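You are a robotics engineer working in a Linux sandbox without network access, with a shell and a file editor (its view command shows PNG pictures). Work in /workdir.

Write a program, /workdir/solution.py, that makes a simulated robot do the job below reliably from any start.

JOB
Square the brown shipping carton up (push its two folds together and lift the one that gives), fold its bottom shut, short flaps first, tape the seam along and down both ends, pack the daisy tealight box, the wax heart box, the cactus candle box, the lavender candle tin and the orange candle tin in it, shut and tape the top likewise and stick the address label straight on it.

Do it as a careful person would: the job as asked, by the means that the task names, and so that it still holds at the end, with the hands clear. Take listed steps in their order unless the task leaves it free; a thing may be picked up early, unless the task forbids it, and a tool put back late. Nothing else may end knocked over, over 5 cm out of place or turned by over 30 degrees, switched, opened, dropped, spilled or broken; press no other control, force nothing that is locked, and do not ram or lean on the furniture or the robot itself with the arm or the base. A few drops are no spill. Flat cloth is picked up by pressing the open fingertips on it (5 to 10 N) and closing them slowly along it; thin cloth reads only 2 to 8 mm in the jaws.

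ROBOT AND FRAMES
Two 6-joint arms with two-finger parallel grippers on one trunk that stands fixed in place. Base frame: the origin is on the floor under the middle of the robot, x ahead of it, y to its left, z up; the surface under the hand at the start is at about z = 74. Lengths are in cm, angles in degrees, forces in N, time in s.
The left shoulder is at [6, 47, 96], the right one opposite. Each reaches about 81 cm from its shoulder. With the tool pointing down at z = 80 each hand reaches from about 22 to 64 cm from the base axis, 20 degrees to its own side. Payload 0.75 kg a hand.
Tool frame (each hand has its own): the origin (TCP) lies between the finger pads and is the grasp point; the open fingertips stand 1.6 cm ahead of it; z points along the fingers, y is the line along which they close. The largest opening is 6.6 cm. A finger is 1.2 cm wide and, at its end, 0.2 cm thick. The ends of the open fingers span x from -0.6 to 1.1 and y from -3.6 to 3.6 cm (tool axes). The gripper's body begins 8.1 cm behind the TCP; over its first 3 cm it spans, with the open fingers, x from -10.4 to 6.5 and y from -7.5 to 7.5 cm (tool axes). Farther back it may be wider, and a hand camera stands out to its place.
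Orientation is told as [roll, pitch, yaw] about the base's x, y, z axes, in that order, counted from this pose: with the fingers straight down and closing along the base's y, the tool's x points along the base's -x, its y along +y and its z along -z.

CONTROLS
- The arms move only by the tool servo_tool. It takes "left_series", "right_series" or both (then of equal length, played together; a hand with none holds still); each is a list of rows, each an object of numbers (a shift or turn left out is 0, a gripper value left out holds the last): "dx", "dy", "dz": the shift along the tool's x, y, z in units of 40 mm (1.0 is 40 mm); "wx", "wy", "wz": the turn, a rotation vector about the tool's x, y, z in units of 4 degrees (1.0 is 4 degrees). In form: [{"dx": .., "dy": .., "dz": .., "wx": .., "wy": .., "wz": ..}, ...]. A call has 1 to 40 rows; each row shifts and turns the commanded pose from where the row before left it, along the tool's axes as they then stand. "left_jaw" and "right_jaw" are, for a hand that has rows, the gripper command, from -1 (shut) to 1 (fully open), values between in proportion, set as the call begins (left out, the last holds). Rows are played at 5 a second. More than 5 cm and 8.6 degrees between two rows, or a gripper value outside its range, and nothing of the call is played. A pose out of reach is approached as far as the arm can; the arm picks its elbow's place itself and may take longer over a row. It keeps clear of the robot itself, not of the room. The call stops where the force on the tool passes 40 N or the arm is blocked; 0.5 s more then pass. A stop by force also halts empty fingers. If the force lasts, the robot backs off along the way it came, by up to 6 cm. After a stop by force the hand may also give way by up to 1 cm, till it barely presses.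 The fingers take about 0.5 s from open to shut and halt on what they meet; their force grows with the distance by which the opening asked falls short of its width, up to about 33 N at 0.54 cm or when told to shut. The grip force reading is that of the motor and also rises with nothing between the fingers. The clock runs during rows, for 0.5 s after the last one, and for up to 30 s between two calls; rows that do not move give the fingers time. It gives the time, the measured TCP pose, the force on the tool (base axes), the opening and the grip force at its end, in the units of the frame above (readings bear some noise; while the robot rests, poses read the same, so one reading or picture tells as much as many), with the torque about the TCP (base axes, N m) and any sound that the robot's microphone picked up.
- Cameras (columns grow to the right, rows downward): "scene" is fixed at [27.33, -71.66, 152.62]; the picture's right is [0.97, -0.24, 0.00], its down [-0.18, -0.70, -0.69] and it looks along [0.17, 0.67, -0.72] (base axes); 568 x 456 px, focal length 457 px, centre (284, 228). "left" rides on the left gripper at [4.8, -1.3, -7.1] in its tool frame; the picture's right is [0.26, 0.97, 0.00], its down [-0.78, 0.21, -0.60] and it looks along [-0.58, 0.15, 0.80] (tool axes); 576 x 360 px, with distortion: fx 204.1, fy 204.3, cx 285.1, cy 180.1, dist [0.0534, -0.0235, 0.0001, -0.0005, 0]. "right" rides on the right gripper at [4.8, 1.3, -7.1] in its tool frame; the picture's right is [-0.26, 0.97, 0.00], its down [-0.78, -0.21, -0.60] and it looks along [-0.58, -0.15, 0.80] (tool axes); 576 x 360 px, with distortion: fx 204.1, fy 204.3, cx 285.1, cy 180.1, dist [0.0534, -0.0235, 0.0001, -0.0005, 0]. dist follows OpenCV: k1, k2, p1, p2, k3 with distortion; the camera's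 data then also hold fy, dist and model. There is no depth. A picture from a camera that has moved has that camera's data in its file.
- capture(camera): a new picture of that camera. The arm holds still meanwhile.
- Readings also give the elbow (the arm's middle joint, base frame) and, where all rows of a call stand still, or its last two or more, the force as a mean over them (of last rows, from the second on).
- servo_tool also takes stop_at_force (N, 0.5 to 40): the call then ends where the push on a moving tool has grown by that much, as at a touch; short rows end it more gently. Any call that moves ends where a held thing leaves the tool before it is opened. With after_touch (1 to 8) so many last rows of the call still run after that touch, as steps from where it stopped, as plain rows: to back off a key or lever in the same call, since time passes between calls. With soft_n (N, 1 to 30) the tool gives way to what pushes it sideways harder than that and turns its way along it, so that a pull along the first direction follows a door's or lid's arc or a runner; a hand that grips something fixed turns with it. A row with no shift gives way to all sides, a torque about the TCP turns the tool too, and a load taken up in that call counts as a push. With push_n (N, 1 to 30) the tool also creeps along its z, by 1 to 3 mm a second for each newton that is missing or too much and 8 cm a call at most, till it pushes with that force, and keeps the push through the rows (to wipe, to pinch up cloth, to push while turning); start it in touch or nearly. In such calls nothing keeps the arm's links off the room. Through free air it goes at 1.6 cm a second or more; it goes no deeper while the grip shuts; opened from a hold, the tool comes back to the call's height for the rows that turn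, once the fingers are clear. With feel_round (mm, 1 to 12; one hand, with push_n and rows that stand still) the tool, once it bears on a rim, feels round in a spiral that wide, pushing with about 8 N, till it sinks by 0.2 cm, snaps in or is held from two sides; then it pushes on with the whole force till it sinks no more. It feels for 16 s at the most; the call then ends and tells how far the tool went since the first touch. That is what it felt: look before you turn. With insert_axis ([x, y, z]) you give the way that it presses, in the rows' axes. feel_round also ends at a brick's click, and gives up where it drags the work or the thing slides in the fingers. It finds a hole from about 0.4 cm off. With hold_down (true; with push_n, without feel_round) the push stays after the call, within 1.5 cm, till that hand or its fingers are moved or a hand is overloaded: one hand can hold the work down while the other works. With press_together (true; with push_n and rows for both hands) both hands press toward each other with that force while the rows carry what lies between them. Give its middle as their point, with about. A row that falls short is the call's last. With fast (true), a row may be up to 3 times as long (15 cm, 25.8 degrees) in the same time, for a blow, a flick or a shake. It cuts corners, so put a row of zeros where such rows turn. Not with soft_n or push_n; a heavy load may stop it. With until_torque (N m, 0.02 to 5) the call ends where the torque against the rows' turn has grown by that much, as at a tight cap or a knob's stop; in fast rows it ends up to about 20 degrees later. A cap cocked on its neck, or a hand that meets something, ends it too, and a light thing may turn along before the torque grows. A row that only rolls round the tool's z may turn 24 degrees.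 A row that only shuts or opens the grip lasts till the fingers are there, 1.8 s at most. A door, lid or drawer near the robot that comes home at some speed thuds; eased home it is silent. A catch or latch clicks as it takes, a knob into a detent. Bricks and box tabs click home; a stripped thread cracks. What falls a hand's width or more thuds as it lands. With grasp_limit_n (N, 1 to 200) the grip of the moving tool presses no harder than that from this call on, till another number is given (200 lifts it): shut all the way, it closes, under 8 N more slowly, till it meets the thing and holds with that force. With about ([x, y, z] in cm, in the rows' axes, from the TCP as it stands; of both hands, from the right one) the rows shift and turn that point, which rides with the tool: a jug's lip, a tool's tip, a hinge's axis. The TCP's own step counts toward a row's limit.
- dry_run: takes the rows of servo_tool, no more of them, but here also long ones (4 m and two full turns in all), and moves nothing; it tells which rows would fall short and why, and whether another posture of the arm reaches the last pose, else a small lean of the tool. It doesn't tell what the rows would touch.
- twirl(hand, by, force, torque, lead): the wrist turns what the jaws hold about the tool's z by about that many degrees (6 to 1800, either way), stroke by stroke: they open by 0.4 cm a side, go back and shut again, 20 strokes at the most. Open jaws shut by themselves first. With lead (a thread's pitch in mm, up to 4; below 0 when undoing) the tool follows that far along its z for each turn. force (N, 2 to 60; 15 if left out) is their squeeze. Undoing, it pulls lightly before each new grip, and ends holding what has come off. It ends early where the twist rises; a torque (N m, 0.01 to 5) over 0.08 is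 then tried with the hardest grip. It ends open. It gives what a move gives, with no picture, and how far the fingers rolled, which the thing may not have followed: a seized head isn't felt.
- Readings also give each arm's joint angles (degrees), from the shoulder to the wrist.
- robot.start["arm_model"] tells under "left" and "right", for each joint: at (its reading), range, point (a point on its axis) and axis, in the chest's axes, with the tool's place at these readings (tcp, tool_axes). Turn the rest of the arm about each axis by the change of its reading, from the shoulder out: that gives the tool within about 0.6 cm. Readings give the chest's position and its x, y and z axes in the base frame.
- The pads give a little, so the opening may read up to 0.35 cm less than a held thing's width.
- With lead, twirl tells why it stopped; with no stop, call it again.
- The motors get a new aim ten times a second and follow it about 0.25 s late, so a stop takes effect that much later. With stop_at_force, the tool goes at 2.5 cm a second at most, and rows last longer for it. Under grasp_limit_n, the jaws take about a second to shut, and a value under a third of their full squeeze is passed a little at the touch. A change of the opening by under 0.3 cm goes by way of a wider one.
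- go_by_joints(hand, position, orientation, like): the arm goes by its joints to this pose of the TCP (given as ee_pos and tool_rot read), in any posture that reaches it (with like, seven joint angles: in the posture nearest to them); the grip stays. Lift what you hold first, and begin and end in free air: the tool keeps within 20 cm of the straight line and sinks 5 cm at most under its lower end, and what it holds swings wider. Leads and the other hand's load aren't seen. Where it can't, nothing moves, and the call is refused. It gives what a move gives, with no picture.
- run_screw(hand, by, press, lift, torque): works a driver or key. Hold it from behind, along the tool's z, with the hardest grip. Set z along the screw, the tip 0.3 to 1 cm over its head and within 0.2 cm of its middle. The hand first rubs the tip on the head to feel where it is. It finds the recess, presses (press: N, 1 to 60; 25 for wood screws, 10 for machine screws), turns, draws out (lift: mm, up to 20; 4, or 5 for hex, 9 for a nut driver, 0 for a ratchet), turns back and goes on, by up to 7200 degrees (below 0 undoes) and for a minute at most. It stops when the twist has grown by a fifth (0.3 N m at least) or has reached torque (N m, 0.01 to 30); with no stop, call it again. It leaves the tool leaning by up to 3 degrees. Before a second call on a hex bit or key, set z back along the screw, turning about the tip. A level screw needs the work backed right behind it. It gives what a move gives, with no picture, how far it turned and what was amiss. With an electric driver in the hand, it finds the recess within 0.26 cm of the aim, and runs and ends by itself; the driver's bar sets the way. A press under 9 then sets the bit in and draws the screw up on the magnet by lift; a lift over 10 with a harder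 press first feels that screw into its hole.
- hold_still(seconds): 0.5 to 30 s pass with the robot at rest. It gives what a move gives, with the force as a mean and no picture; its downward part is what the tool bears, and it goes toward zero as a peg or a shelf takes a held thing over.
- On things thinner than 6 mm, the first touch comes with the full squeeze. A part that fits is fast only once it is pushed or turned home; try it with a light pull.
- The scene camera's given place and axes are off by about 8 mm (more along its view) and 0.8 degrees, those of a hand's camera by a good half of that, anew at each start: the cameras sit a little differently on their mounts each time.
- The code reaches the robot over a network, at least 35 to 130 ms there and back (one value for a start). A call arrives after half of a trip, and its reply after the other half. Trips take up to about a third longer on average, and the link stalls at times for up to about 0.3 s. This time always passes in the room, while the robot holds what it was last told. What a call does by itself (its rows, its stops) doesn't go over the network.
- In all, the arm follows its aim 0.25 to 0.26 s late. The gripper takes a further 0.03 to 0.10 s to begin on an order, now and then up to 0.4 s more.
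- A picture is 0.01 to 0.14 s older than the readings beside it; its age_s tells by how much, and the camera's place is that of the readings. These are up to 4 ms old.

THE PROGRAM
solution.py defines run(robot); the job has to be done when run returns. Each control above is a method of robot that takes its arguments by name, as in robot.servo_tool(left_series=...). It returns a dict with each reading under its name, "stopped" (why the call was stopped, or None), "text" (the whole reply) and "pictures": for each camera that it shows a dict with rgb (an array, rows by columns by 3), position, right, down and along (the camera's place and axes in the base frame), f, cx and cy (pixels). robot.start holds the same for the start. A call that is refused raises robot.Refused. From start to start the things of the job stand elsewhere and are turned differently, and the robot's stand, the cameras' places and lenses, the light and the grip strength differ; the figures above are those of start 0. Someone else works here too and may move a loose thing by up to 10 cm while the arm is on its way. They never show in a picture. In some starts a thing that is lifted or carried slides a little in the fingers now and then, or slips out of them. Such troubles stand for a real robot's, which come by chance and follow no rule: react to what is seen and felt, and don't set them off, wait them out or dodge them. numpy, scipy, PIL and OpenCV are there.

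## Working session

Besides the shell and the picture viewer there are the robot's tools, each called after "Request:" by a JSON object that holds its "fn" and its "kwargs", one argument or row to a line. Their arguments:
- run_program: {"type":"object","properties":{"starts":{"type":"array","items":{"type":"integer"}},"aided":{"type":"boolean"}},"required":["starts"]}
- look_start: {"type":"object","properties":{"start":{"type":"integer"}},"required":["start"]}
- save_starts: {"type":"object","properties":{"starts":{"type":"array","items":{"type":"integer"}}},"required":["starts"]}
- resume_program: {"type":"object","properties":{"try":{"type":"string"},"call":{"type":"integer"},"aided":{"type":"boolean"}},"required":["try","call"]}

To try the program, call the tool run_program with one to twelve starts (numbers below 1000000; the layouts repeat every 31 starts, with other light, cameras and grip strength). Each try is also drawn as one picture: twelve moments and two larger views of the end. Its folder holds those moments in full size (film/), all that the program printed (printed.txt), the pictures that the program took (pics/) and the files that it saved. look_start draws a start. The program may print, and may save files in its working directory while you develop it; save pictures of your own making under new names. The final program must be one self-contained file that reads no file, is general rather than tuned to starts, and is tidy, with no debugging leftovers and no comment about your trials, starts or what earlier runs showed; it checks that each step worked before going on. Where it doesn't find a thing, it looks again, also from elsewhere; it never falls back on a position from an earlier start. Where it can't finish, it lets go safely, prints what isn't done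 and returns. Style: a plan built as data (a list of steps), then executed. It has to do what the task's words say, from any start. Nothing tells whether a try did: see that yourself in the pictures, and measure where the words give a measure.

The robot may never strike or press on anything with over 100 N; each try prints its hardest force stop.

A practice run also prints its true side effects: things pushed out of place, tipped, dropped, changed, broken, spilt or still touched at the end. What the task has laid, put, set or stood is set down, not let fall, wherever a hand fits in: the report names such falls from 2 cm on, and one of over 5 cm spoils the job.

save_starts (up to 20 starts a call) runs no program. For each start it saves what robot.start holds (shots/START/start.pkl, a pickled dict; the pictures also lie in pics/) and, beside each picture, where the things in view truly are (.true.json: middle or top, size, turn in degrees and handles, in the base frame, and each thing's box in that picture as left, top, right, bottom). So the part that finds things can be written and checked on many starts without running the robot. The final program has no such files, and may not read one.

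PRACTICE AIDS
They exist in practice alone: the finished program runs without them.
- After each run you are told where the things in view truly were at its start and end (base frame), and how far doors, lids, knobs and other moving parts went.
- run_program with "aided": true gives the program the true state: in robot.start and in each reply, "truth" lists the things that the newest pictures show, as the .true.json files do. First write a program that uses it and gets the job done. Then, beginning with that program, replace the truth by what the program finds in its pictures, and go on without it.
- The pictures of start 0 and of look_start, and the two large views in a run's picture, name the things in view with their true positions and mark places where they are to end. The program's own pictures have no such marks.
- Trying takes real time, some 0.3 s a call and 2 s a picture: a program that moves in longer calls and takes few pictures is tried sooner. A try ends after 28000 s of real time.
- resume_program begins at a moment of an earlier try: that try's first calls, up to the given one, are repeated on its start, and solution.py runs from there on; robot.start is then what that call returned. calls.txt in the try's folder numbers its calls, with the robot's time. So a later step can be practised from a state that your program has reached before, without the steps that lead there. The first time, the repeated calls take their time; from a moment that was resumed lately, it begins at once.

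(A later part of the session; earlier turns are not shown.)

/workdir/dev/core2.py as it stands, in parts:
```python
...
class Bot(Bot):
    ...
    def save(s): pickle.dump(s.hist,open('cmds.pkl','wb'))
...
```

```bash
cd /workdir; cat dev/steps.py; cat dev/e7.py; cat dev/e8.py; cat dev/e10.py; cat dev/e12.py
```

```text
def square(b,amax=130):
    t=b.T['carton']; u=-V(cosd(t['yaw']),sind(t['yaw']),0); v=np.cross(u,UP); c=V(*t['centre'][:2],74)
    A=c+12*u; B=c-12*u; C=c-29*u; F=np.c_[u,v,UP]
    R1=choose('left',[(A+.2*UP,clutter(b)+[(c+8.5*UP-u,F,V(12,13.6,8.5))]),(A+1.5*u,clutter(b)),(A+15*UP-6*u,[])],cost=lambda R,q:abs(q[:,5])/300)
    RR=frame(-UP,-v); off=(-.3,3.4,1.6)
    L=lambda p:tip(p,R1); Rr=lambda p:tip(p,RR,(-.6,0,1.6))
    b.go(left=L(A+1.5*u+10*UP),right=Rr(C-.7*u+10*UP),left_jaw=-.9,right_jaw=1)
    b.move(L(A+1.5*u+.2*UP),Rr(C-.7*u+.1*UP),v=1.5); b.show(); b.cap('scene')
    def at(a,sq=.7):
        f=max(0,a-90)
        pa=B+24*(u*cosd(f)+UP*sind(f))+UP*.2; pc=B+17*(-u*cosd(a-f)+UP*sind(a-f))+UP*(-.5); d=unit(pc-pa)
        return L(pa+d*sq*V(1,1,min(1,f/10))),Rr(pc-d*sq)
    b.move(*at(2),v=.5); both(b,at,np.linspace(2,amax,36)); b.show(); b.carton()
    both(b,at,np.linspace(amax,88,12)); b.show(); b.cap('scene'); b.carton()
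    R2=frame(u,UP); p=b.cmd['right'][0]+RR@V(*off)
    both(b,lambda f:(None,tip(p,blend((p,RR),(p,R2),f)[1],off)),np.linspace(0,1,20)); b.show(); b.carton()
    lt=A-3.4*v+11.5*UP
    RL=choose('left',[(lt,clutter(b)+[(c+15*UP,F,V(12,16,20))]),(A+21*UP,[]),(A+17*UP+3*v,[]),(A+17*UP+3*v+6*u,[])],cost=lambda R,q:angle_to(R,R1)/200+R[:,:,2]@u)
    b.path(left=[L(A+.5*u+UP),tip(lt+u*.7,RL)],v=2); b.show(); b.carton()
    lt=lt-u*1.2; r=(b.cmd['right'][0]+u*.5,R2); m=c+8.7*UP
    def turned(th,dz):
        Q=rot(u,th); return tip(m+dz*UP+Q@(lt-m),RL),(m+dz*UP+Q@(r[0]-m),Q@r[1])
    b.move(*turned(0,0),v=.5); b.show(); b.carton()
    b.move(*turned(0,9),v=1.5); both(b,lambda a:turned(a,9),np.linspace(0,90,16)[1:]); b.cap('scene'); b.carton()
    b.move(*turned(90,5),v=1); b.show(); b.carton()
    b.shift(u*4,-u*4,v=.6); b.cap('scene'); b.carton()
def main(b):
    square(b)
    c,u,v=box(b)
    RL=frame(-UP-.6*u,-v); RR=frame(-UP+.6*u,v)
    def short(a,r=5,gap=.2):
        d=lambda s:c+UP*4.7+s*u*12.15+r*(UP*cosd(a)-s*u*sind(a))+gap*(s*u*cosd(a)+UP*sind(a))
        return tip(d(1),RL,(.8,0,1.6)),tip(d(-1),RR,(.8,0,1.6))
    l,r=short(0,7,4); log(ik('left',*l),ik('right',*r))
    b.shift(UP*6+u*3,UP*8-u*3); b.go(l,r,left_jaw=1,right_jaw=1); b.move(*short(0,7,1.),v=1); b.show(); b.cap('scene'); b.carton()
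    b.move(*short(0,7,.2),v=.3); b.show(); b.carton()
    for a in range(0,90,15):
        both(b,lambda x:short(x,7-x/90),np.linspace(a,a+15,5)[1:]); b.carton(a+15)
    b.show(); b.cap('scene')
    for a in (60,30,0): both(b,lambda x:short(x,6.5,.5),np.linspace(a+30,a,5)[1:]); b.carton('rel')
    b.cap('scene')
RESUME=dict(start=11,n0=38,cmds='021_start11')
def main(b):
    c,u,v=box(b); t=b.T['carton']; u=-V(cosd(t['yaw']),sind(t['yaw']),0); v=np.cross(u,UP)
    F=np.c_[u,v,UP]; obs=[(c-UP*3,F,V(12.3,8.8,10.6))]+[(c+s*v*8.65,F,V(12,.2,13.6)) for s in(-1,1)]
    RL=frame(-UP-1.*u,-v); RR=frame(-UP+1.15*u,v)
    def long(a,r=7.5,gap=.2):
        d=lambda s:c+UP*5.05+s*v*8.65+r*(UP*cosd(a)-s*v*sind(a))+gap*(s*v*cosd(a)+UP*sind(a))+u*(2+s*1.5)
        return tip(d(-1),rot(u,-14*cosd(a))@RL,(0.6,-3.5,1.6)),tip(d(1),RR,(0.3,-.9*cosd(a),1.6))
    l,r=long(0,7.5,2.5)
    travel(b,'left',l,obs); travel(b,'right',r,obs,.3); b.move(*long(0,7.5,1),v=1); b.cap('scene'); b.show(); b.carton()
    for a in range(0,40,8):
        both(b,long,np.linspace(a,a+8,4)); b.carton(a+8); b.show()
    for a in range(40,90,25):
        both(b,long,np.linspace(a,a+25,8)); b.carton(a+25); log(armgap(b))
    b.show(); b.cap('scene')
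    b.move(left=tip(c+UP*5.9+u*4,RL),v=.7); b.carton(); log(armgap(b)); b.move(left=tip(c+UP*5.2+u*4,RL),v=.7); b.show(); b.carton()
    b.shift(right=UP*6-u*10); b.cap('scene'); b.show(); b.carton()
RESUME=dict(start=11,n0=82,cmds='030_start11')
def main(b):
    c,u,v=box(b); gr=(V(2.73,1.23,0),frame(V(.55,.83,0),V(0,0,1)))
    def at(x,z,l=0,pre=4):
        p,R=gunat(gr,c+u*x+UP*(z+.6),u,l); return p,rot(v,pre)@R
    b.flips=1
    for x,z,l in ((-13,3,-70),(-13.1,5,-60),(-12.8,6,-50),(-12,6.3,-45),(-10,6.1,-42),(-8,6.1,-42)):
        b.move(right=at(x,z,l),v=.4,w=2); rol(b,(x,z,l))
    b.cap('scene')
    for l in (-48,-54,-60,-66):
        b.move(right=at(-8,6.1,l,0),v=.4,w=2); rol(b,l)
    b.cap('scene')
    for x,z in ((-8,5),(-7,5),(-6,6),(-6,8),(-6,11)):
        b.move(right=at(x,z,l,0),v=.4,w=2); rol(b,(x,z))
    b.cap('scene')
def main(b):
    b.flips=1; b.go(left=fk('left',V(0,0,80,0,90,0)),right=(V(40,-55,98),R0)); b.cap('right')
    for beta,gx,gy in((0,4.5,0),(20,4.5,-.8),(20,4.5,0),(20,5.3,1.1),(35,4.5,0),(35,4.5,1.),(50,4,0),(50,4,1.1)):
        g=b.T['red tape gun'] if not hasattr(b,'mock') else dict(yaw=14,handles=[(39.2,-58.4,76.9)])
        X=V(cosd(g['yaw']),sind(g['yaw']),0); G=np.c_[X,-UP,np.cross(X,-UP)]; H=V(*g['handles'][0])
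        Rg=frame(V(sind(beta),cosd(beta),0),V(0,0,1)); p,R=H+G@V(gx,gy,0),G@Rg
        b.go(right=(p+7*UP,R),right_jaw=.5); b.move(right=(p,R),v=1.5); b.jaw(right=0); o=[]
        for dz in(0,5,12):
            b.move(right=(p+UP*dz,R),v=1,hold=5*(dz>6))
            if hasattr(b,'mock'): continue
            pg,Q=ingrip(b); o+=[pg.round(1),round(np.degrees(np.arctan2(Q[0,2],Q[1,2])),1)]
        log(beta,gx,gy,o,b.last['right_grip_width'],b.last['right_finger_force'],b.qd['right'].round())
        b.move(right=(p,R),v=1); b.jaw(right=5); b.shift(right=UP*7)
```

View /workdir/start0/pics/000_scene.png

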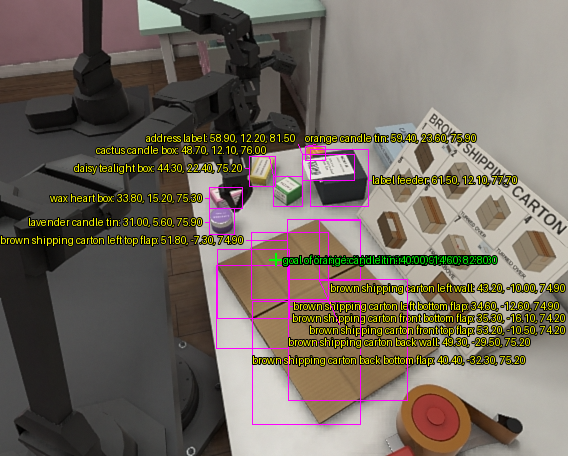

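```bash
cd /workdir; ls runs/031_start11 runs/030_start11; python3 tmp/tab.py | head -40; cat dev/mock.py dev/camu.py dev/mont.py
```

```text
runs/030_start11:
c071_s.json
c071_s.png
c082_s.json
c082_s.png
c083_r.json
c083_r.png
calls.txt
cmds.pkl
film
film.png
log.txt
pics
printed.txt
rec.pkl
solution.py

runs/031_start11:
c089_s.json
c089_s.png
c094_s.json
c094_s.png
c100_s.json
c100_s.png
calls.txt
cmds.pkl
film
film.png
log.txt
pics
printed.txt
rec.pkl
solution.py
['address label', 'brown shipping carton', 'brown shipping carton back bottom flap', 'brown shipping carton back top flap', 'brown shipping carton back wall', 'brown shipping carton front bottom flap', 'brown shipping carton front top flap', 'brown shipping carton inside', 'brown shipping carton left bottom flap', 'brown shipping carton left top flap', 'brown shipping carton left wall', 'brown shipping carton right bottom flap', 'brown shipping carton right wall', 'cactus candle box', 'daisy tealight box', 'label feeder', 'lavender candle tin', 'orange candle tin', 'red tape gun', 'wax heart box']
address label 31 {'centre': [58.9, 12.2, 81.5], 'size': [7.6, 11.4, 0.0], 'yaw': -92.0, 'tilt': 0, 'foot_top_z': [81.4, 81.6]} {(7.6, 11.4, 0.0)}
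brown shipping carton 26 {'centre': [44.3, -13.3, 74.2], 'size': [24.0, 10.1, 0.4], 'yaw': -73.0, 'tilt': 0, 'foot_top_z': [74.0, 74.3]} {(24.0, 10.1, 0.4)}
brown shipping carton inside 31 {'top': [40.0, -14.6, 82.8], 'size': [22.8, 15.8], 'yaw': -73.0} {(22.8, 15.8)}
cactus candle box 31 {'centre': [48.7, 12.1, 76.0], 'size': [5.2, 5.2, 4.0], 'yaw': 119.0, 'tilt': 0, 'foot_top_z': [74.0, 78.0]} {(5.2, 5.2, 4.0)}
daisy tealight box 31 {'centre': [44.3, 22.4, 75.2], 'size': [9.0, 4.6, 2.4], 'yaw': -118.0, 'tilt': 0, 'foot_top_z': [74.0, 76.4]} {(9.0, 4.6, 2.4)}
label feeder 15 {'centre': [61.5, 12.1, 77.7], 'size': [12.0, 11.8, 7.5], 'yaw': -92.0, 'tilt': 0, 'foot_top_z': [74.0, 81.5]} {(12.0, 11.8, 7.5)}
lavender candle tin 31 {'centre': [31.0, 5.6, 75.9], 'size': [5.4, 5.4, 3.8], 'yaw': 174.0, 'tilt': 0, 'foot_top_z': [74.0, 77.8]} {(5.4, 5.4, 3.8)}
orange candle tin 31 {'centre': [59.4, 23.6, 75.9], 'size': [5.4, 5.4, 3.8], 'yaw': -81.0, 'tilt': 0, 'foot_top_z': [74.0, 77.8]} {(5.4, 5.4, 3.8)}
red tape gun 1 {'centre': [43.0, -54.8, 76.9], 'size': [30.7, 12.5, 5.8], 'yaw': -12.0, 'tilt': 0, 'foot_top_z': [74.0, 79.8], 'handles': [[33.5, -54.6, 76.9]]} {(30.7, 12.5, 5.8)}
wax heart box 31 {'centre': [33.8, 15.2, 75.3], 'size': [7.5, 5.0, 2.6], 'yaw': 15.0, 'tilt': 0, 'foot_top_z': [74.0, 76.6]} {(7.5, 5.0, 2.6)}
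 0 [27, -72, 153] | brown sh [44.3, -13.3, 74.2] -73.0 | address  [58.9, 12.2, 81.5] -92.0 2.0
 1 [-4, 28, 162] | brown sh [44.2, -13.5, 74.2] -72.0 | address  [54.3, 11.8, 81.5] -83.0 2.0
 2 [25, -86, 143] | brown sh [37.9, -17.0, 74.2] -66.0 | address  [59.6, 8.3, 81.5] -102.0 2.0
 3 [30, -56, 159] | brown sh [49.8, -2.7, 74.2] -79.0 | address  [64.4, 18.6, 81.5] -105.0 2.0
 4 [33, -70, 155] | brown sh [41.4, -9.0, 74.2] -90.0 | address  [57.6, 14.6, 81.5] -102.0 2.0
 5 [44, -85, 143] | brown sh [49.1, -11.4, 74.2] -95.0 | address  [62.6, 7.5, 81.5] -72.0 2.0
 6 [3, 40, 156] | brown sh [40.8, -13.6, 74.2] -86.0 | address  [57.7, 12.3, 81.5] -94.0 2.0
 7 [28, -82, 139] | brown sh [45.7, -11.8, 74.2] -80.0 | address  [59.7, 13.0, 81.5] -77.0 2.0
 8 [-12, 42, 151] | brown sh [38.1, -11.1, 74.2] -91.0 | address  [58.8, 10.8, 81.5] -98.0 2.0
 9 [25, -107, 178] | address  [56.6, 1.5, 81.5] -91.0 2.0
10 [3, 41, 161] | brown sh [49.8, -3.5, 74.2] -90.0 | address  [60.8, 18.0, 81.5] -90.0 2.0
11 [-18, 39, 141] | brown sh [41.7, -11.5, 74.2] -84.0 | address  [57.1, 12.1, 81.5] -80.0 2.0
12 [14, -62, 159] | brown sh [44.7, -9.6, 74.2] -105.0 | address  [57.3, 11.5, 81.5] -84.0 2.0
13 [7, 73, 179] | brown sh [49.4, -13.3, 74.2] -97.0 | address  [55.6, 11.6, 81.5] -120.0 2.0
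14 [17, -76, 145] | address  [60.8, 8.0, 81.5] -90.0 2.0
15 [16, -73, 137] | brown sh [44.8, -8.5, 74.2] -90.0 | address  [55.8, 13.0, 81.5] -90.0 2.0
16 [12, -72, 145] | brown sh [43.1, -10.6, 74.2] -102.0 | address  [59.6, 12.0, 81.5] -98.0 2.0
17 [15, -100, 175] | brown sh [50.0, -16.7, 74.2] -97.0 | address  [59.9, 7.6, 81.5] -90.0 2.0
18 [12, 96, 161] | brown sh [39.7, -12.4, 74.2] -82.0 | address  [53.0, 10.6, 81.5] -80.0 2.0
19 [20, -67, 144] | address  [61.6, 16.9, 81.5] -94.0 2.0
20 [18, -85, 151] | brown sh [37.3, -20.1, 74.2] -65.0 | address  [60.1, 4.8, 81.5] -126.0 2.0
21 [30, -70, 163] | address  [55.8, 3.0, 81.5] -90.0 2.0
22 [0, 39, 166] | brown sh [42.4, -0.6, 74.2] -91.0 | address  [57.5, 16.8, 81.5] -94.0 2.0
23 [23, 65, 134] | brown sh [33.6, -16.0, 74.2] -75.0 | red tape [43.0, -54.8, 76.9] -12.0 | address  [49.1, 7.5, 81.5] -90.0 2.0
24 [35, -73, 145] | brown sh [44.4, -6.3, 74.2] -89.0 | address  [60.8, 16.5, 81.5] -77.0 2.0
25 [18, -69, 150] | brown sh [39.3, -13.8, 74.2] -90.0 | address  [57.0, 12.8, 81.5] -96.0 2.0
26 [30, -68, 157] | address  [61.9, 5.8, 81.5] -101.0 2.0
27 [15, -76, 148] | brown sh [39.0, -11.0, 74.2] -71.0 | address  [51.4, 13.1, 81.5] -97.0 2.0
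28 [28, -67, 159] | brown sh [48.3, -14.1, 74.2] -92.0 | address  [55.8, 8.0, 81.5] -90.0 2.0
import sys,os,pickle,runpy,numpy as np
os.makedirs('/workdir/tmp/mock',exist_ok=True); os.chdir('/workdir/tmp/mock'); os.system('rm -f *')
S=runpy.run_path('/workdir/solution.py')
class M:
    start=pickle.load(open('/workdir/runs/012_start11/rec.pkl','rb'))[2]
    def servo_tool(s,**k): return dict(text='clock',stopped=None)
    hold_still=servo_tool
m=M(); B=S['Bot']; B.cap=lambda s,c:s.took({}); B.show=B.carton=B.roller=lambda *a:0
if 'RESUME' in S: m.start={}
b=B(m,**S.get('RESUME',{}))
b.mock=1
try: S['main'](b); print('mock ok',b.n)
except RuntimeError as e:
    import traceback; print(e,[(f.name,f.line[:70]) for f in traceback.extract_tb(e.__traceback__)[1:3]])
os.system('cat log.txt 2>/dev/null')
import numpy as np, json, cv2
from scipy.spatial.transform import Rotation as Rot
from scipy.optimize import least_squares
np.set_printoptions(precision=2, suppress=True, linewidth=160)
class Cam:
    def __init__(s,d):
        s.p=np.array(d['position'],float); M=np.c_[d['right'],d['down'],d['along']]
        u,_,vt=np.linalg.svd(M); s.R=u@vt
        s.f=d['f']; s.fy=d.get('fy',d['f']); s.cx=d['cx']; s.cy=d['cy']; s.dist=np.array(d.get('dist',[0]*5),float)
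    def moved(s,x):
        import copy; c=copy.copy(s); c.p=s.p+x[:3]; c.R=Rot.from_rotvec(np.radians(x[3:6])).as_matrix()@s.R; return c
    def proj(s,P):
        Q=(np.asarray(P,float)-s.p)@s.R; x=Q[...,0]/Q[...,2]; y=Q[...,1]/Q[...,2]
        k1,k2,p1,p2,k3=s.dist; r2=np.minimum(x*x+y*y,3.2); g=1+k1*r2+k2*r2**2+k3*r2**3
        return np.stack([s.f*(x*g+2*p1*x*y+p2*(r2+2*x*x))+s.cx, s.fy*(y*g+p1*(r2+2*y*y)+2*p2*x*y)+s.cy],-1)
    def ray(s,uv):
        K=np.array([[s.f,0,s.cx],[0,s.fy,s.cy],[0,0,1]])
        n=cv2.undistortPoints(np.asarray(uv,float).reshape(-1,1,2),K,s.dist).reshape(-1,2)
        return np.c_[n,np.ones(len(n))]@s.R.T
    def on_z(s,uv,z):
        r=s.ray(uv); return s.p+r*((z-s.p[2])/r[:,2])[:,None]
def corners(t):
    c=np.array(t['centre']); h=np.array(t['size'])/2; R=Rot.from_euler('z',t['yaw'],degrees=True).as_matrix()
    return c+np.array([[a,b,d] for a in(-1,1) for b in(-1,1) for d in(-1,1)])*h@R.T
def shape(t):
    if 'tin' in t['name']:
        a=np.linspace(0,6.283,40); return np.array(t['centre'])+np.array([[2.7*np.cos(x),2.7*np.sin(x),z] for x in a for z in(-1.9,1.9)])
    return corners(t)
def true_cam(cam,things,W=576,H=360):
    T=[t for t in things if 'box' in t and 'size' in t and 'centre' in t and t.get('tilt')==0 and not any(k in t['name'] for k in('gun','carton','feeder'))]
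    T=[t for t in T if t['box'][0]>0 and t['box'][1]>0 and t['box'][2]<W and t['box'][3]<H]
    def res(x):
        c=cam.moved(x); r=[]
        for t in T:
            u=c.proj(shape(t)); r+=list(np.r_[u.min(0),u.max(0)]-t['box'])
        return np.r_[r,x[:3]*.2,x[3:]*.05]
    o=least_squares(res,np.zeros(6)); return o.x,len(T),np.sqrt(np.mean(o.fun[:-6]**2)) if T else 0
def rectify(cam,img,z,x0,x1,y0,y1,ppc):
    X,Y=np.meshgrid(np.arange(x0,x1,1/ppc),np.arange(y1,y0,-1/ppc))
    u=cam.proj(np.stack([X,Y,X*0+z],-1)).astype(np.float32)-0.5
    return cv2.remap(img,u[...,0],u[...,1],cv2.INTER_CUBIC)
#!/usr/bin/env python3
"""mont.py cols scale file[:x0,y0,x1,y1] ... -> tmp/a.png"""
import sys
from PIL import Image, ImageDraw
import os; os.path.exists("/workdir/tmp/a.png") and os.remove("/workdir/tmp/a.png")
cols=int(sys.argv[1]); sc=float(sys.argv[2]); ims=[]
for f in sys.argv[3:]:
    n,*c=f.split(':'); im=Image.open(n).convert('RGB')
    if c: im=im.crop(tuple(map(int,c[0].split(','))))
    im=im.resize((int(im.width*sc),int(im.height*sc)),Image.LANCZOS)
    ImageDraw.Draw(im).text((2,2),'/'.join(n.split('/')[-3:]).replace('pics/',''),fill=(255,255,0)); ims.append(im)
w=max(i.width for i in ims); h=max(i.height for i in ims)
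o=Image.new('RGB',(w*cols,h*((len(ims)+cols-1)//cols)))
for k,i in enumerate(ims): o.paste(i,((k%cols)*w,(k//cols)*h))
o.save('/workdir/tmp/a.png'); print(o.size)
```

```bash
cd /workdir; dev/mont.py 3 1 runs/030_start11/c071_s.png runs/030_start11/c082_s.png runs/030_start11/c083_r.png runs/031_start11/c089_s.png runs/031_start11/c094_s.png runs/031_start11/c100_s.png; dev/lg runs/030_start11 | tail -20; dev/lg runs/031_start11
```

```text
(1728, 912)
#69 | l tip=[40.6 -8.8 93.2] e=[ 0.3 -0.4 2. ] F=[ 3 -3 15] | r tip=[ 40. -43.9 98.8] e=[-0.2 -0. -0.4] F=[ 8 -5 -5]
#71 rol [-14.99 -0.25 0.25] lean -75 F=[-3 3 3] M=-0.45 w=2.14 box [ 39.8 -12.3 87.6] -94.0 90 [90, 90] []
#72 -13.5 rol [-13.59 -0.07 0.17] lean -75 F=[ 3 -4 -14] M=-0.16 w=2.14 box [ 39.8 -12.3 87.6] -94.0 90 [90, 90] []
#73 -13.0 rol [-13.64 0.25 -0.07] lean -73 F=[ 3 -8 -14] M=-0.20 w=2.14 box [ 39.8 -12.3 87.6] -94.0 90 [90, 90] []
#74 -12.5 rol [-13.73 -0.31 -0.09] lean -73 F=[ 3 -11 -15] M=-0.22 w=2.15 box [ 39.8 -11.9 87.6] -93.0 90 [90, 90] []
#75 -12.0 rol [-13.58 -0.32 -0.31] lean -72 F=[ 4 -10 -8] M=-0.55 w=2.15 box [ 39.9 -11.6 87.6] -93.0 90 [90, 90] []
#76 -11.5 rol [-13.58 -0.32 -0.31] lean -72 F=[ 4 -10 -9] M=-0.49 w=2.15 box [ 39.9 -11.2 87.6] -93.0 90 [90, 90] []
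#77 -11.0 rol [-13.67 -0.38 -0.51] lean -71 F=[ 4 -10 -10] M=-0.53 w=2.15 box [ 40. -10.6 87.6] -92.0 90 [90, 90] []
#78 1 rol [-13.6 -0.45 -0.36] lean -70 F=[ 4 -8 -16] M=-0.48 w=2.19 box [ 40. -10.6 87.6] -92.0 90 [90, 90] []
#79 2 rol [-13.6 -0.43 -0.21] lean -68 F=[ 5 -8 -16] M=-0.67 w=2.19 box [ 40. -10.6 87.6] -92.0 90 [90, 90] []
 TEXT 80 ['heard: rip']
#80 3 rol [-13.62 -0.84 0.81] lean -68 F=[ 5 -6 -15] M=-0.61 w=2.19 box [ 40. -10.6 87.6] -92.0 90 [90, 90] []
 TEXT 81 ['heard: rip']
#81 4 rol [-13.5 -1.11 1.77] lean -68 F=[ 4 -6 -16] M=-0.62 w=2.19 box [ 40. -10.6 87.6] -92.0 90 [90, 90] []
#83 (-13, 3, -70) rol [-13.63 -0.72 2.35] lean -67 F=[ -1 -4 -14] M=-0.47 w=2.19 box [ 40. -10.6 87.6] -92.0 90 [90, 90] []
#84 (-13.1, 5, -60) rol [-13.64 -1.56 4.31] lean -57 F=[ 0 -2 -13] M=-0.09 w=2.19 box [ 40. -10.6 87.6] -92.0 90 [90, 90] []
#85 (-12.8, 6, -50) rol [-13.57 -1.67 5.36] lean -47 F=[ 3 -2 -10] M=-0.08 w=2.19 box [ 40. -10.6 87.6] -92.0 90 [90, 90] []
#86 (-12, 6.3, -45) rol [-12.92 -1.35 6. ] lean -43 F=[ 1 -3 -8] M=-0.03 w=2.19 box [ 40. -10.6 87.6] -92.0 90 [90, 90] []
#87 (-10, 6.1, -42) rol [-10.66 -2.23 6.7 ] lean -41 F=[-3 -2 -6] M=0.03 w=2.16 box [ 40. -10.6 87.6] -92.0 90 [90, 90] []
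#88 (-8, 6.1, -42) rol [-8.24 -2.55 6.7 ] lean -43 F=[-8 -3 -4] M=0.01 w=2.08 box [ 40. -10.6 87.6] -92.0 90 [90, 90] []
 TEXT 90 ['heard: snap']
#90 -48 rol [-8.32 -2.64 6.45] lean -48 F=[0 2 2] M=0.15 w=2.11 box [ 40. -10.6 87.6] -92.0 90 [90, 90] []
#91 -54 rol [-8.4 -2.52 6.95] lean -55 F=[0 1 5] M=0.15 w=2.11 box [ 40. -10.6 87.6] -92.0 90 [90, 90] []
#92 -60 rol [-8.53 -2.56 7.05] lean -60 F=[1 1 4] M=0.23 w=2.11 box [ 39.8 -10.5 87.6] -92.0 90 [90, 90] []
#93 -66 rol [-8.55 -2.78 7.48] lean -67 F=[1 0 5] M=0.23 w=2.11 box [ 39.8 -10.5 87.6] -92.0 90 [90, 90] []
#95 (-8, 5) rol [-8.61 -2.82 7.65] lean -69 F=[ 1 -2 7] M=0.51 w=2.13 box [ 39.7 -10.5 87.6] -92.0 90 [90, 90] []
#96 (-7, 5) rol [-8.19 -2.88 7.78] lean -70 F=[ 1 -12 5] M=0.68 w=2.11 box [ 39.7 -10.5 87.6] -92.0 90 [90, 90] []
#97 (-6, 6) rol [-7.12 -3.54 8.66] lean -68 F=[ 0 -10 -7] M=0.20 w=2.11 box [ 39.7 -10.5 87.6] -92.0 90 [90, 90] []
#98 (-6, 8) rol [-6.82 -4.8 8.96] lean -64 F=[ 2 -1 -12] M=-0.10 w=2.11 box [ 39.7 -10.5 87.6] -92.0 90 [90, 90] []
#99 (-6, 11) rol [-6.81 -4.62 11.63] lean -64 F=[ 2 0 -11] M=-0.16 w=2.08 box [ 39.7 -10.5 87.6] -92.0 90 [90, 90] []
```

View /workdir/tmp/a.png

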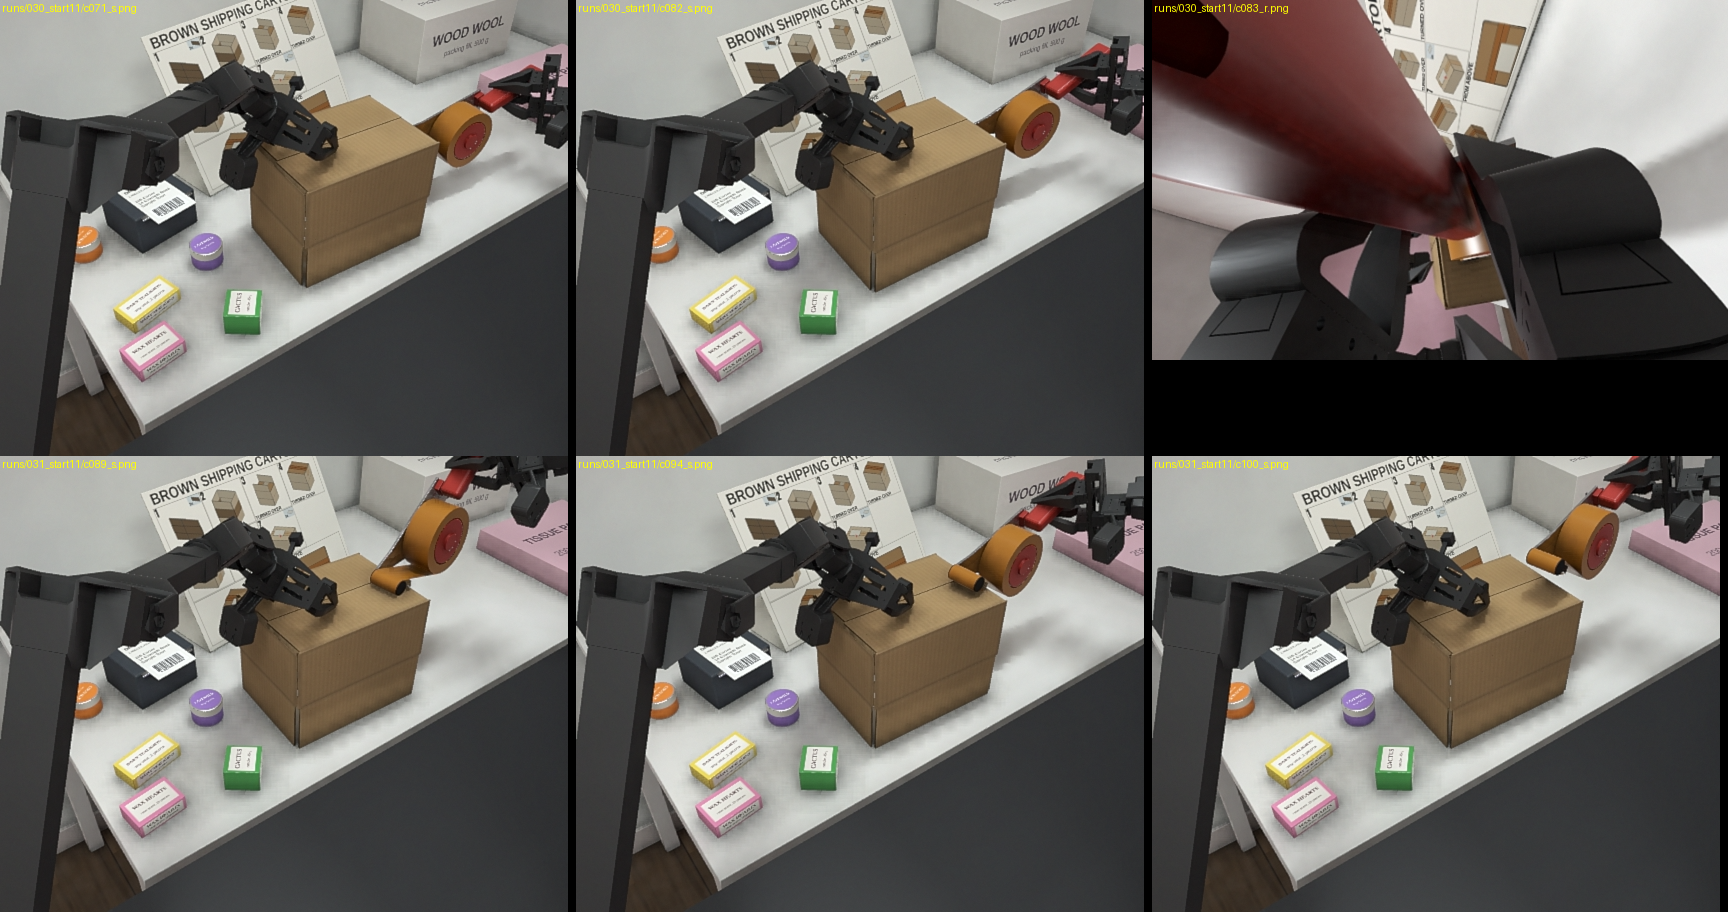

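```bash
cd /workdir; ls tmp runs/002_start1 runs/004_start23 runs/005_start23 runs/032_start11 | head -120
```

```text
runs/002_start1:
pics

runs/004_start23:
calls.txt
film
film.png
pics
printed.txt
solution.py

runs/005_start23:
calls.txt
film
film.png
pics
printed.txt
solution.py

runs/032_start11:
c002_r.json
c002_r.png
c056_s.json
c056_s.png
calls.txt
cmds.pkl
film
film.png
log.txt
pics
printed.txt
rec.pkl
solution.py

tmp:
a.png
b.png
cal.pkl
g1.py
mock
t1.py
t2.py
t3.py
t4.py
t5.py
t6.py
t7.py
t8.py
tab.py
```

```bash
cd /workdir; ls runs/004_start23/pics runs/005_start23/pics | grep png; dev/mont.py 3 1 $(ls runs/005_start23/pics/*.png | tail -9)
```

```text
000_left.png
000_right.png
000_scene.png
008_right.png
009_scene.png
011_right.png
013_right.png
016_right.png
020_right.png
024_right.png
026_right.png
027_scene.png
000_left.png
000_right.png
000_scene.png
006_right.png
010_right.png
015_right.png
020_right.png
024_right.png
030_right.png
035_right.png
039_right.png
044_right.png
049_right.png
(1728, 1080)
```

View /workdir/tmp/a.png

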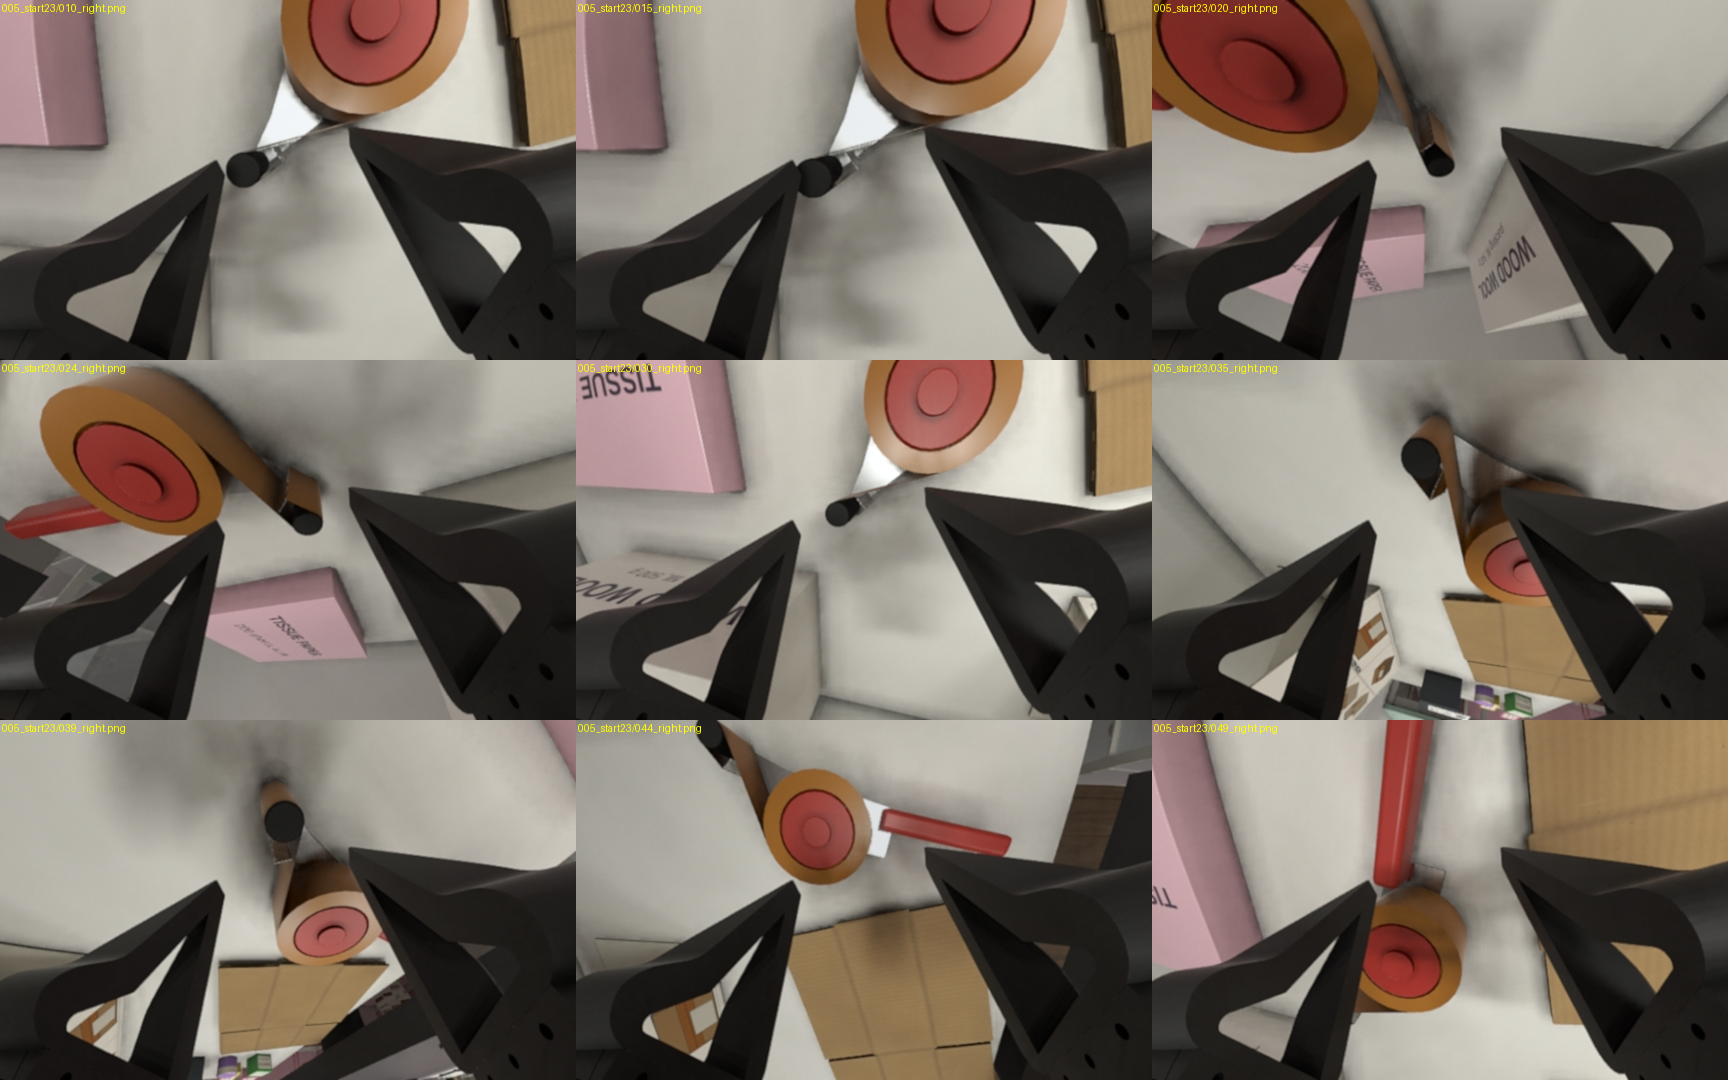

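```bash
cd /workdir; dev/mont.py 2 1.6 runs/004_start23/pics/008_right.png runs/004_start23/pics/011_right.png runs/004_start23/pics/013_right.png runs/004_start23/pics/016_right.png
```

```text
(1842, 1152)
```

View /workdir/tmp/a.png

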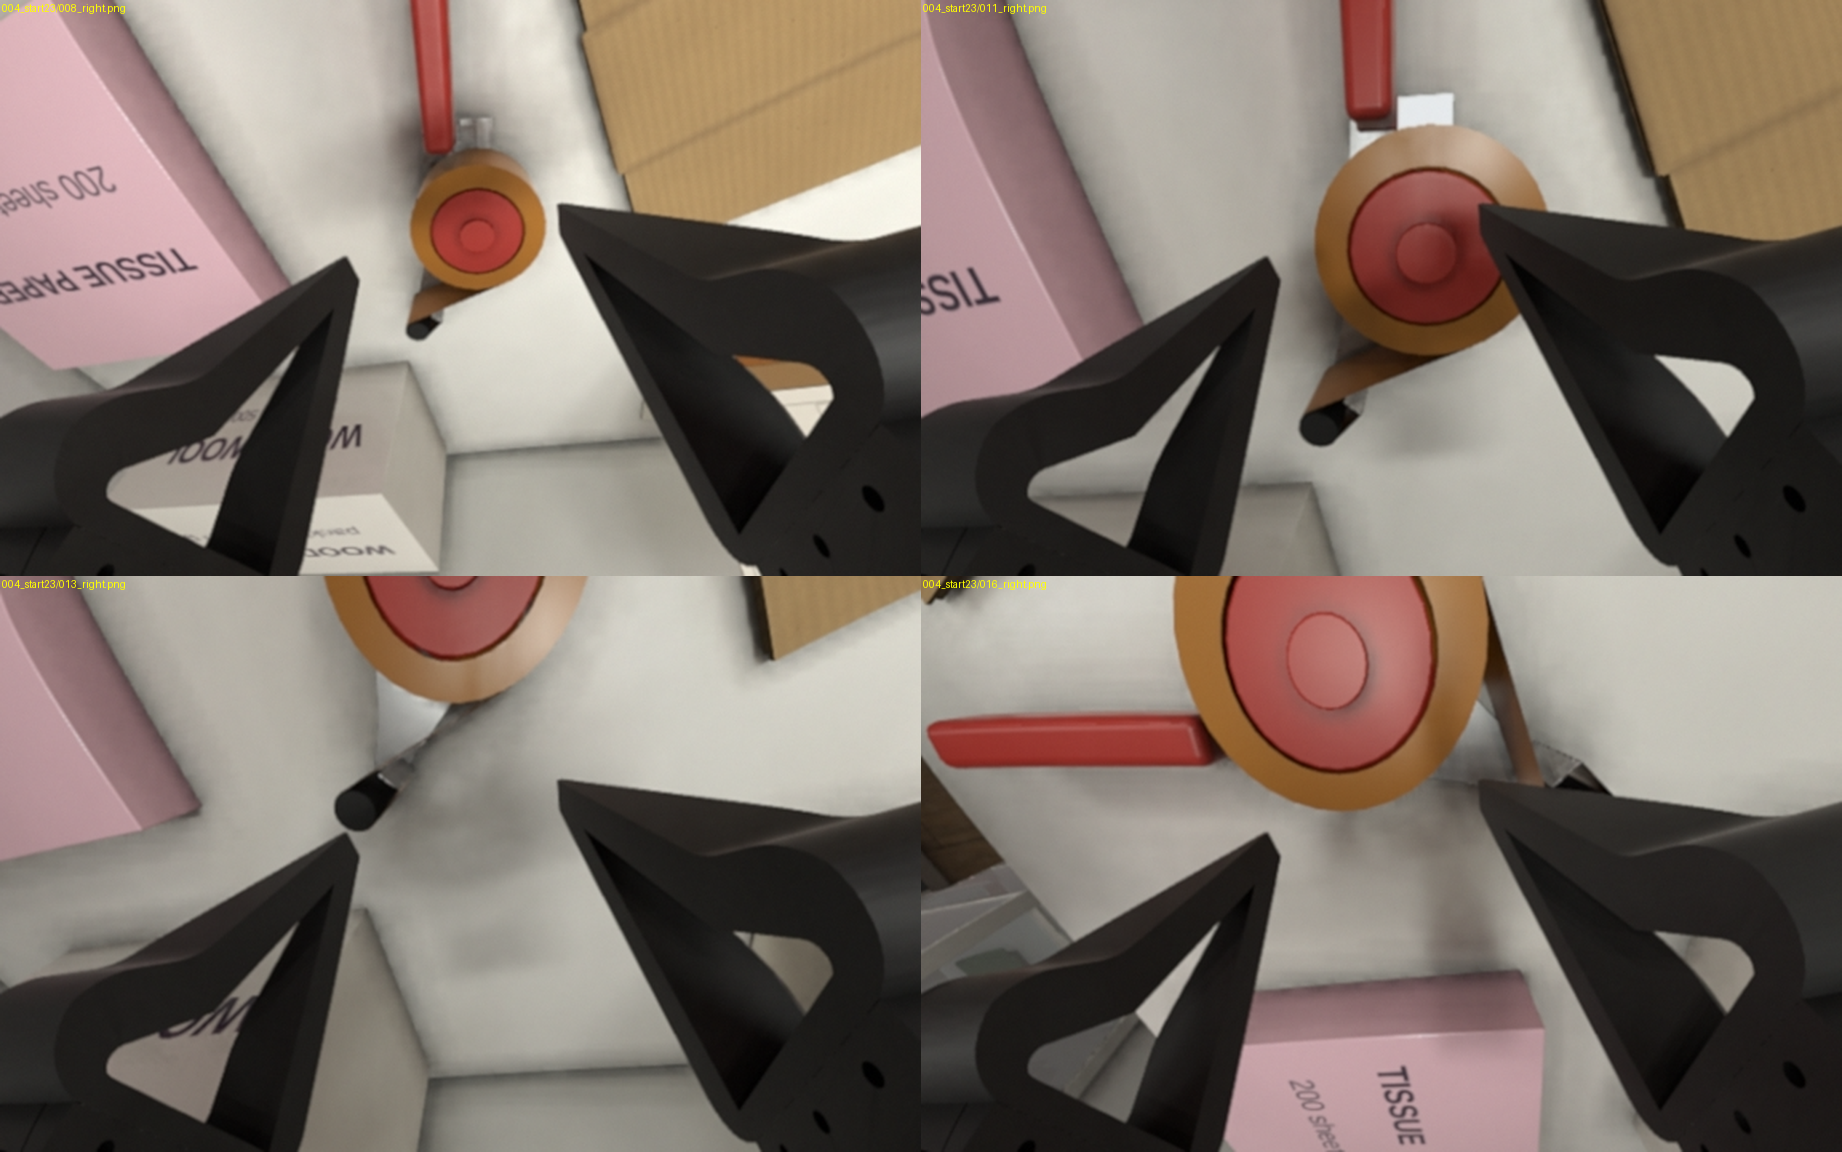

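```bash
cd /workdir; dev/mont.py 2 1.3 runs/004_start23/pics/020_right.png runs/004_start23/pics/024_right.png runs/004_start23/pics/026_right.png runs/004_start23/pics/027_scene.png
```

```text
(1496, 1184)
```

View /workdir/tmp/a.png

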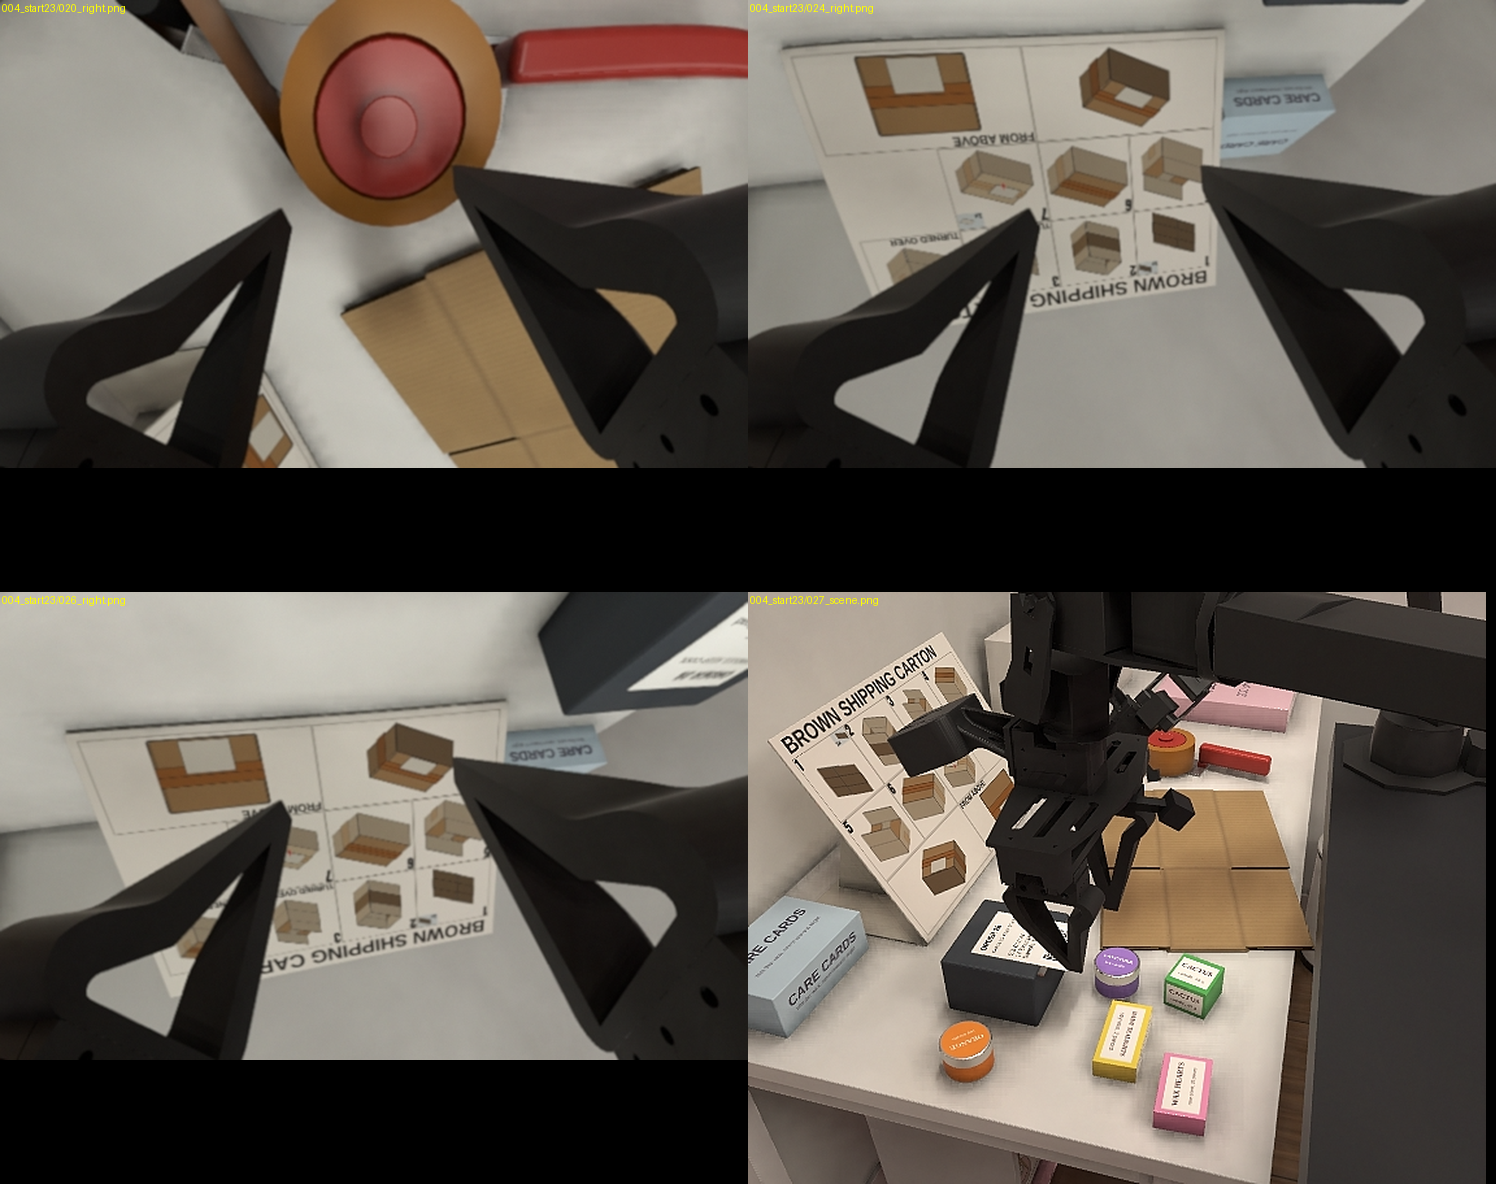

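```bash
cd /workdir; python3 -c "
from PIL import Image
im=Image.open('runs/004_start23/pics/024_right.png').crop((30,20,380,240)).rotate(180).resize((1400,880),Image.BICUBIC); im.save('tmp/a.png')"
```

```text
(no output)
```

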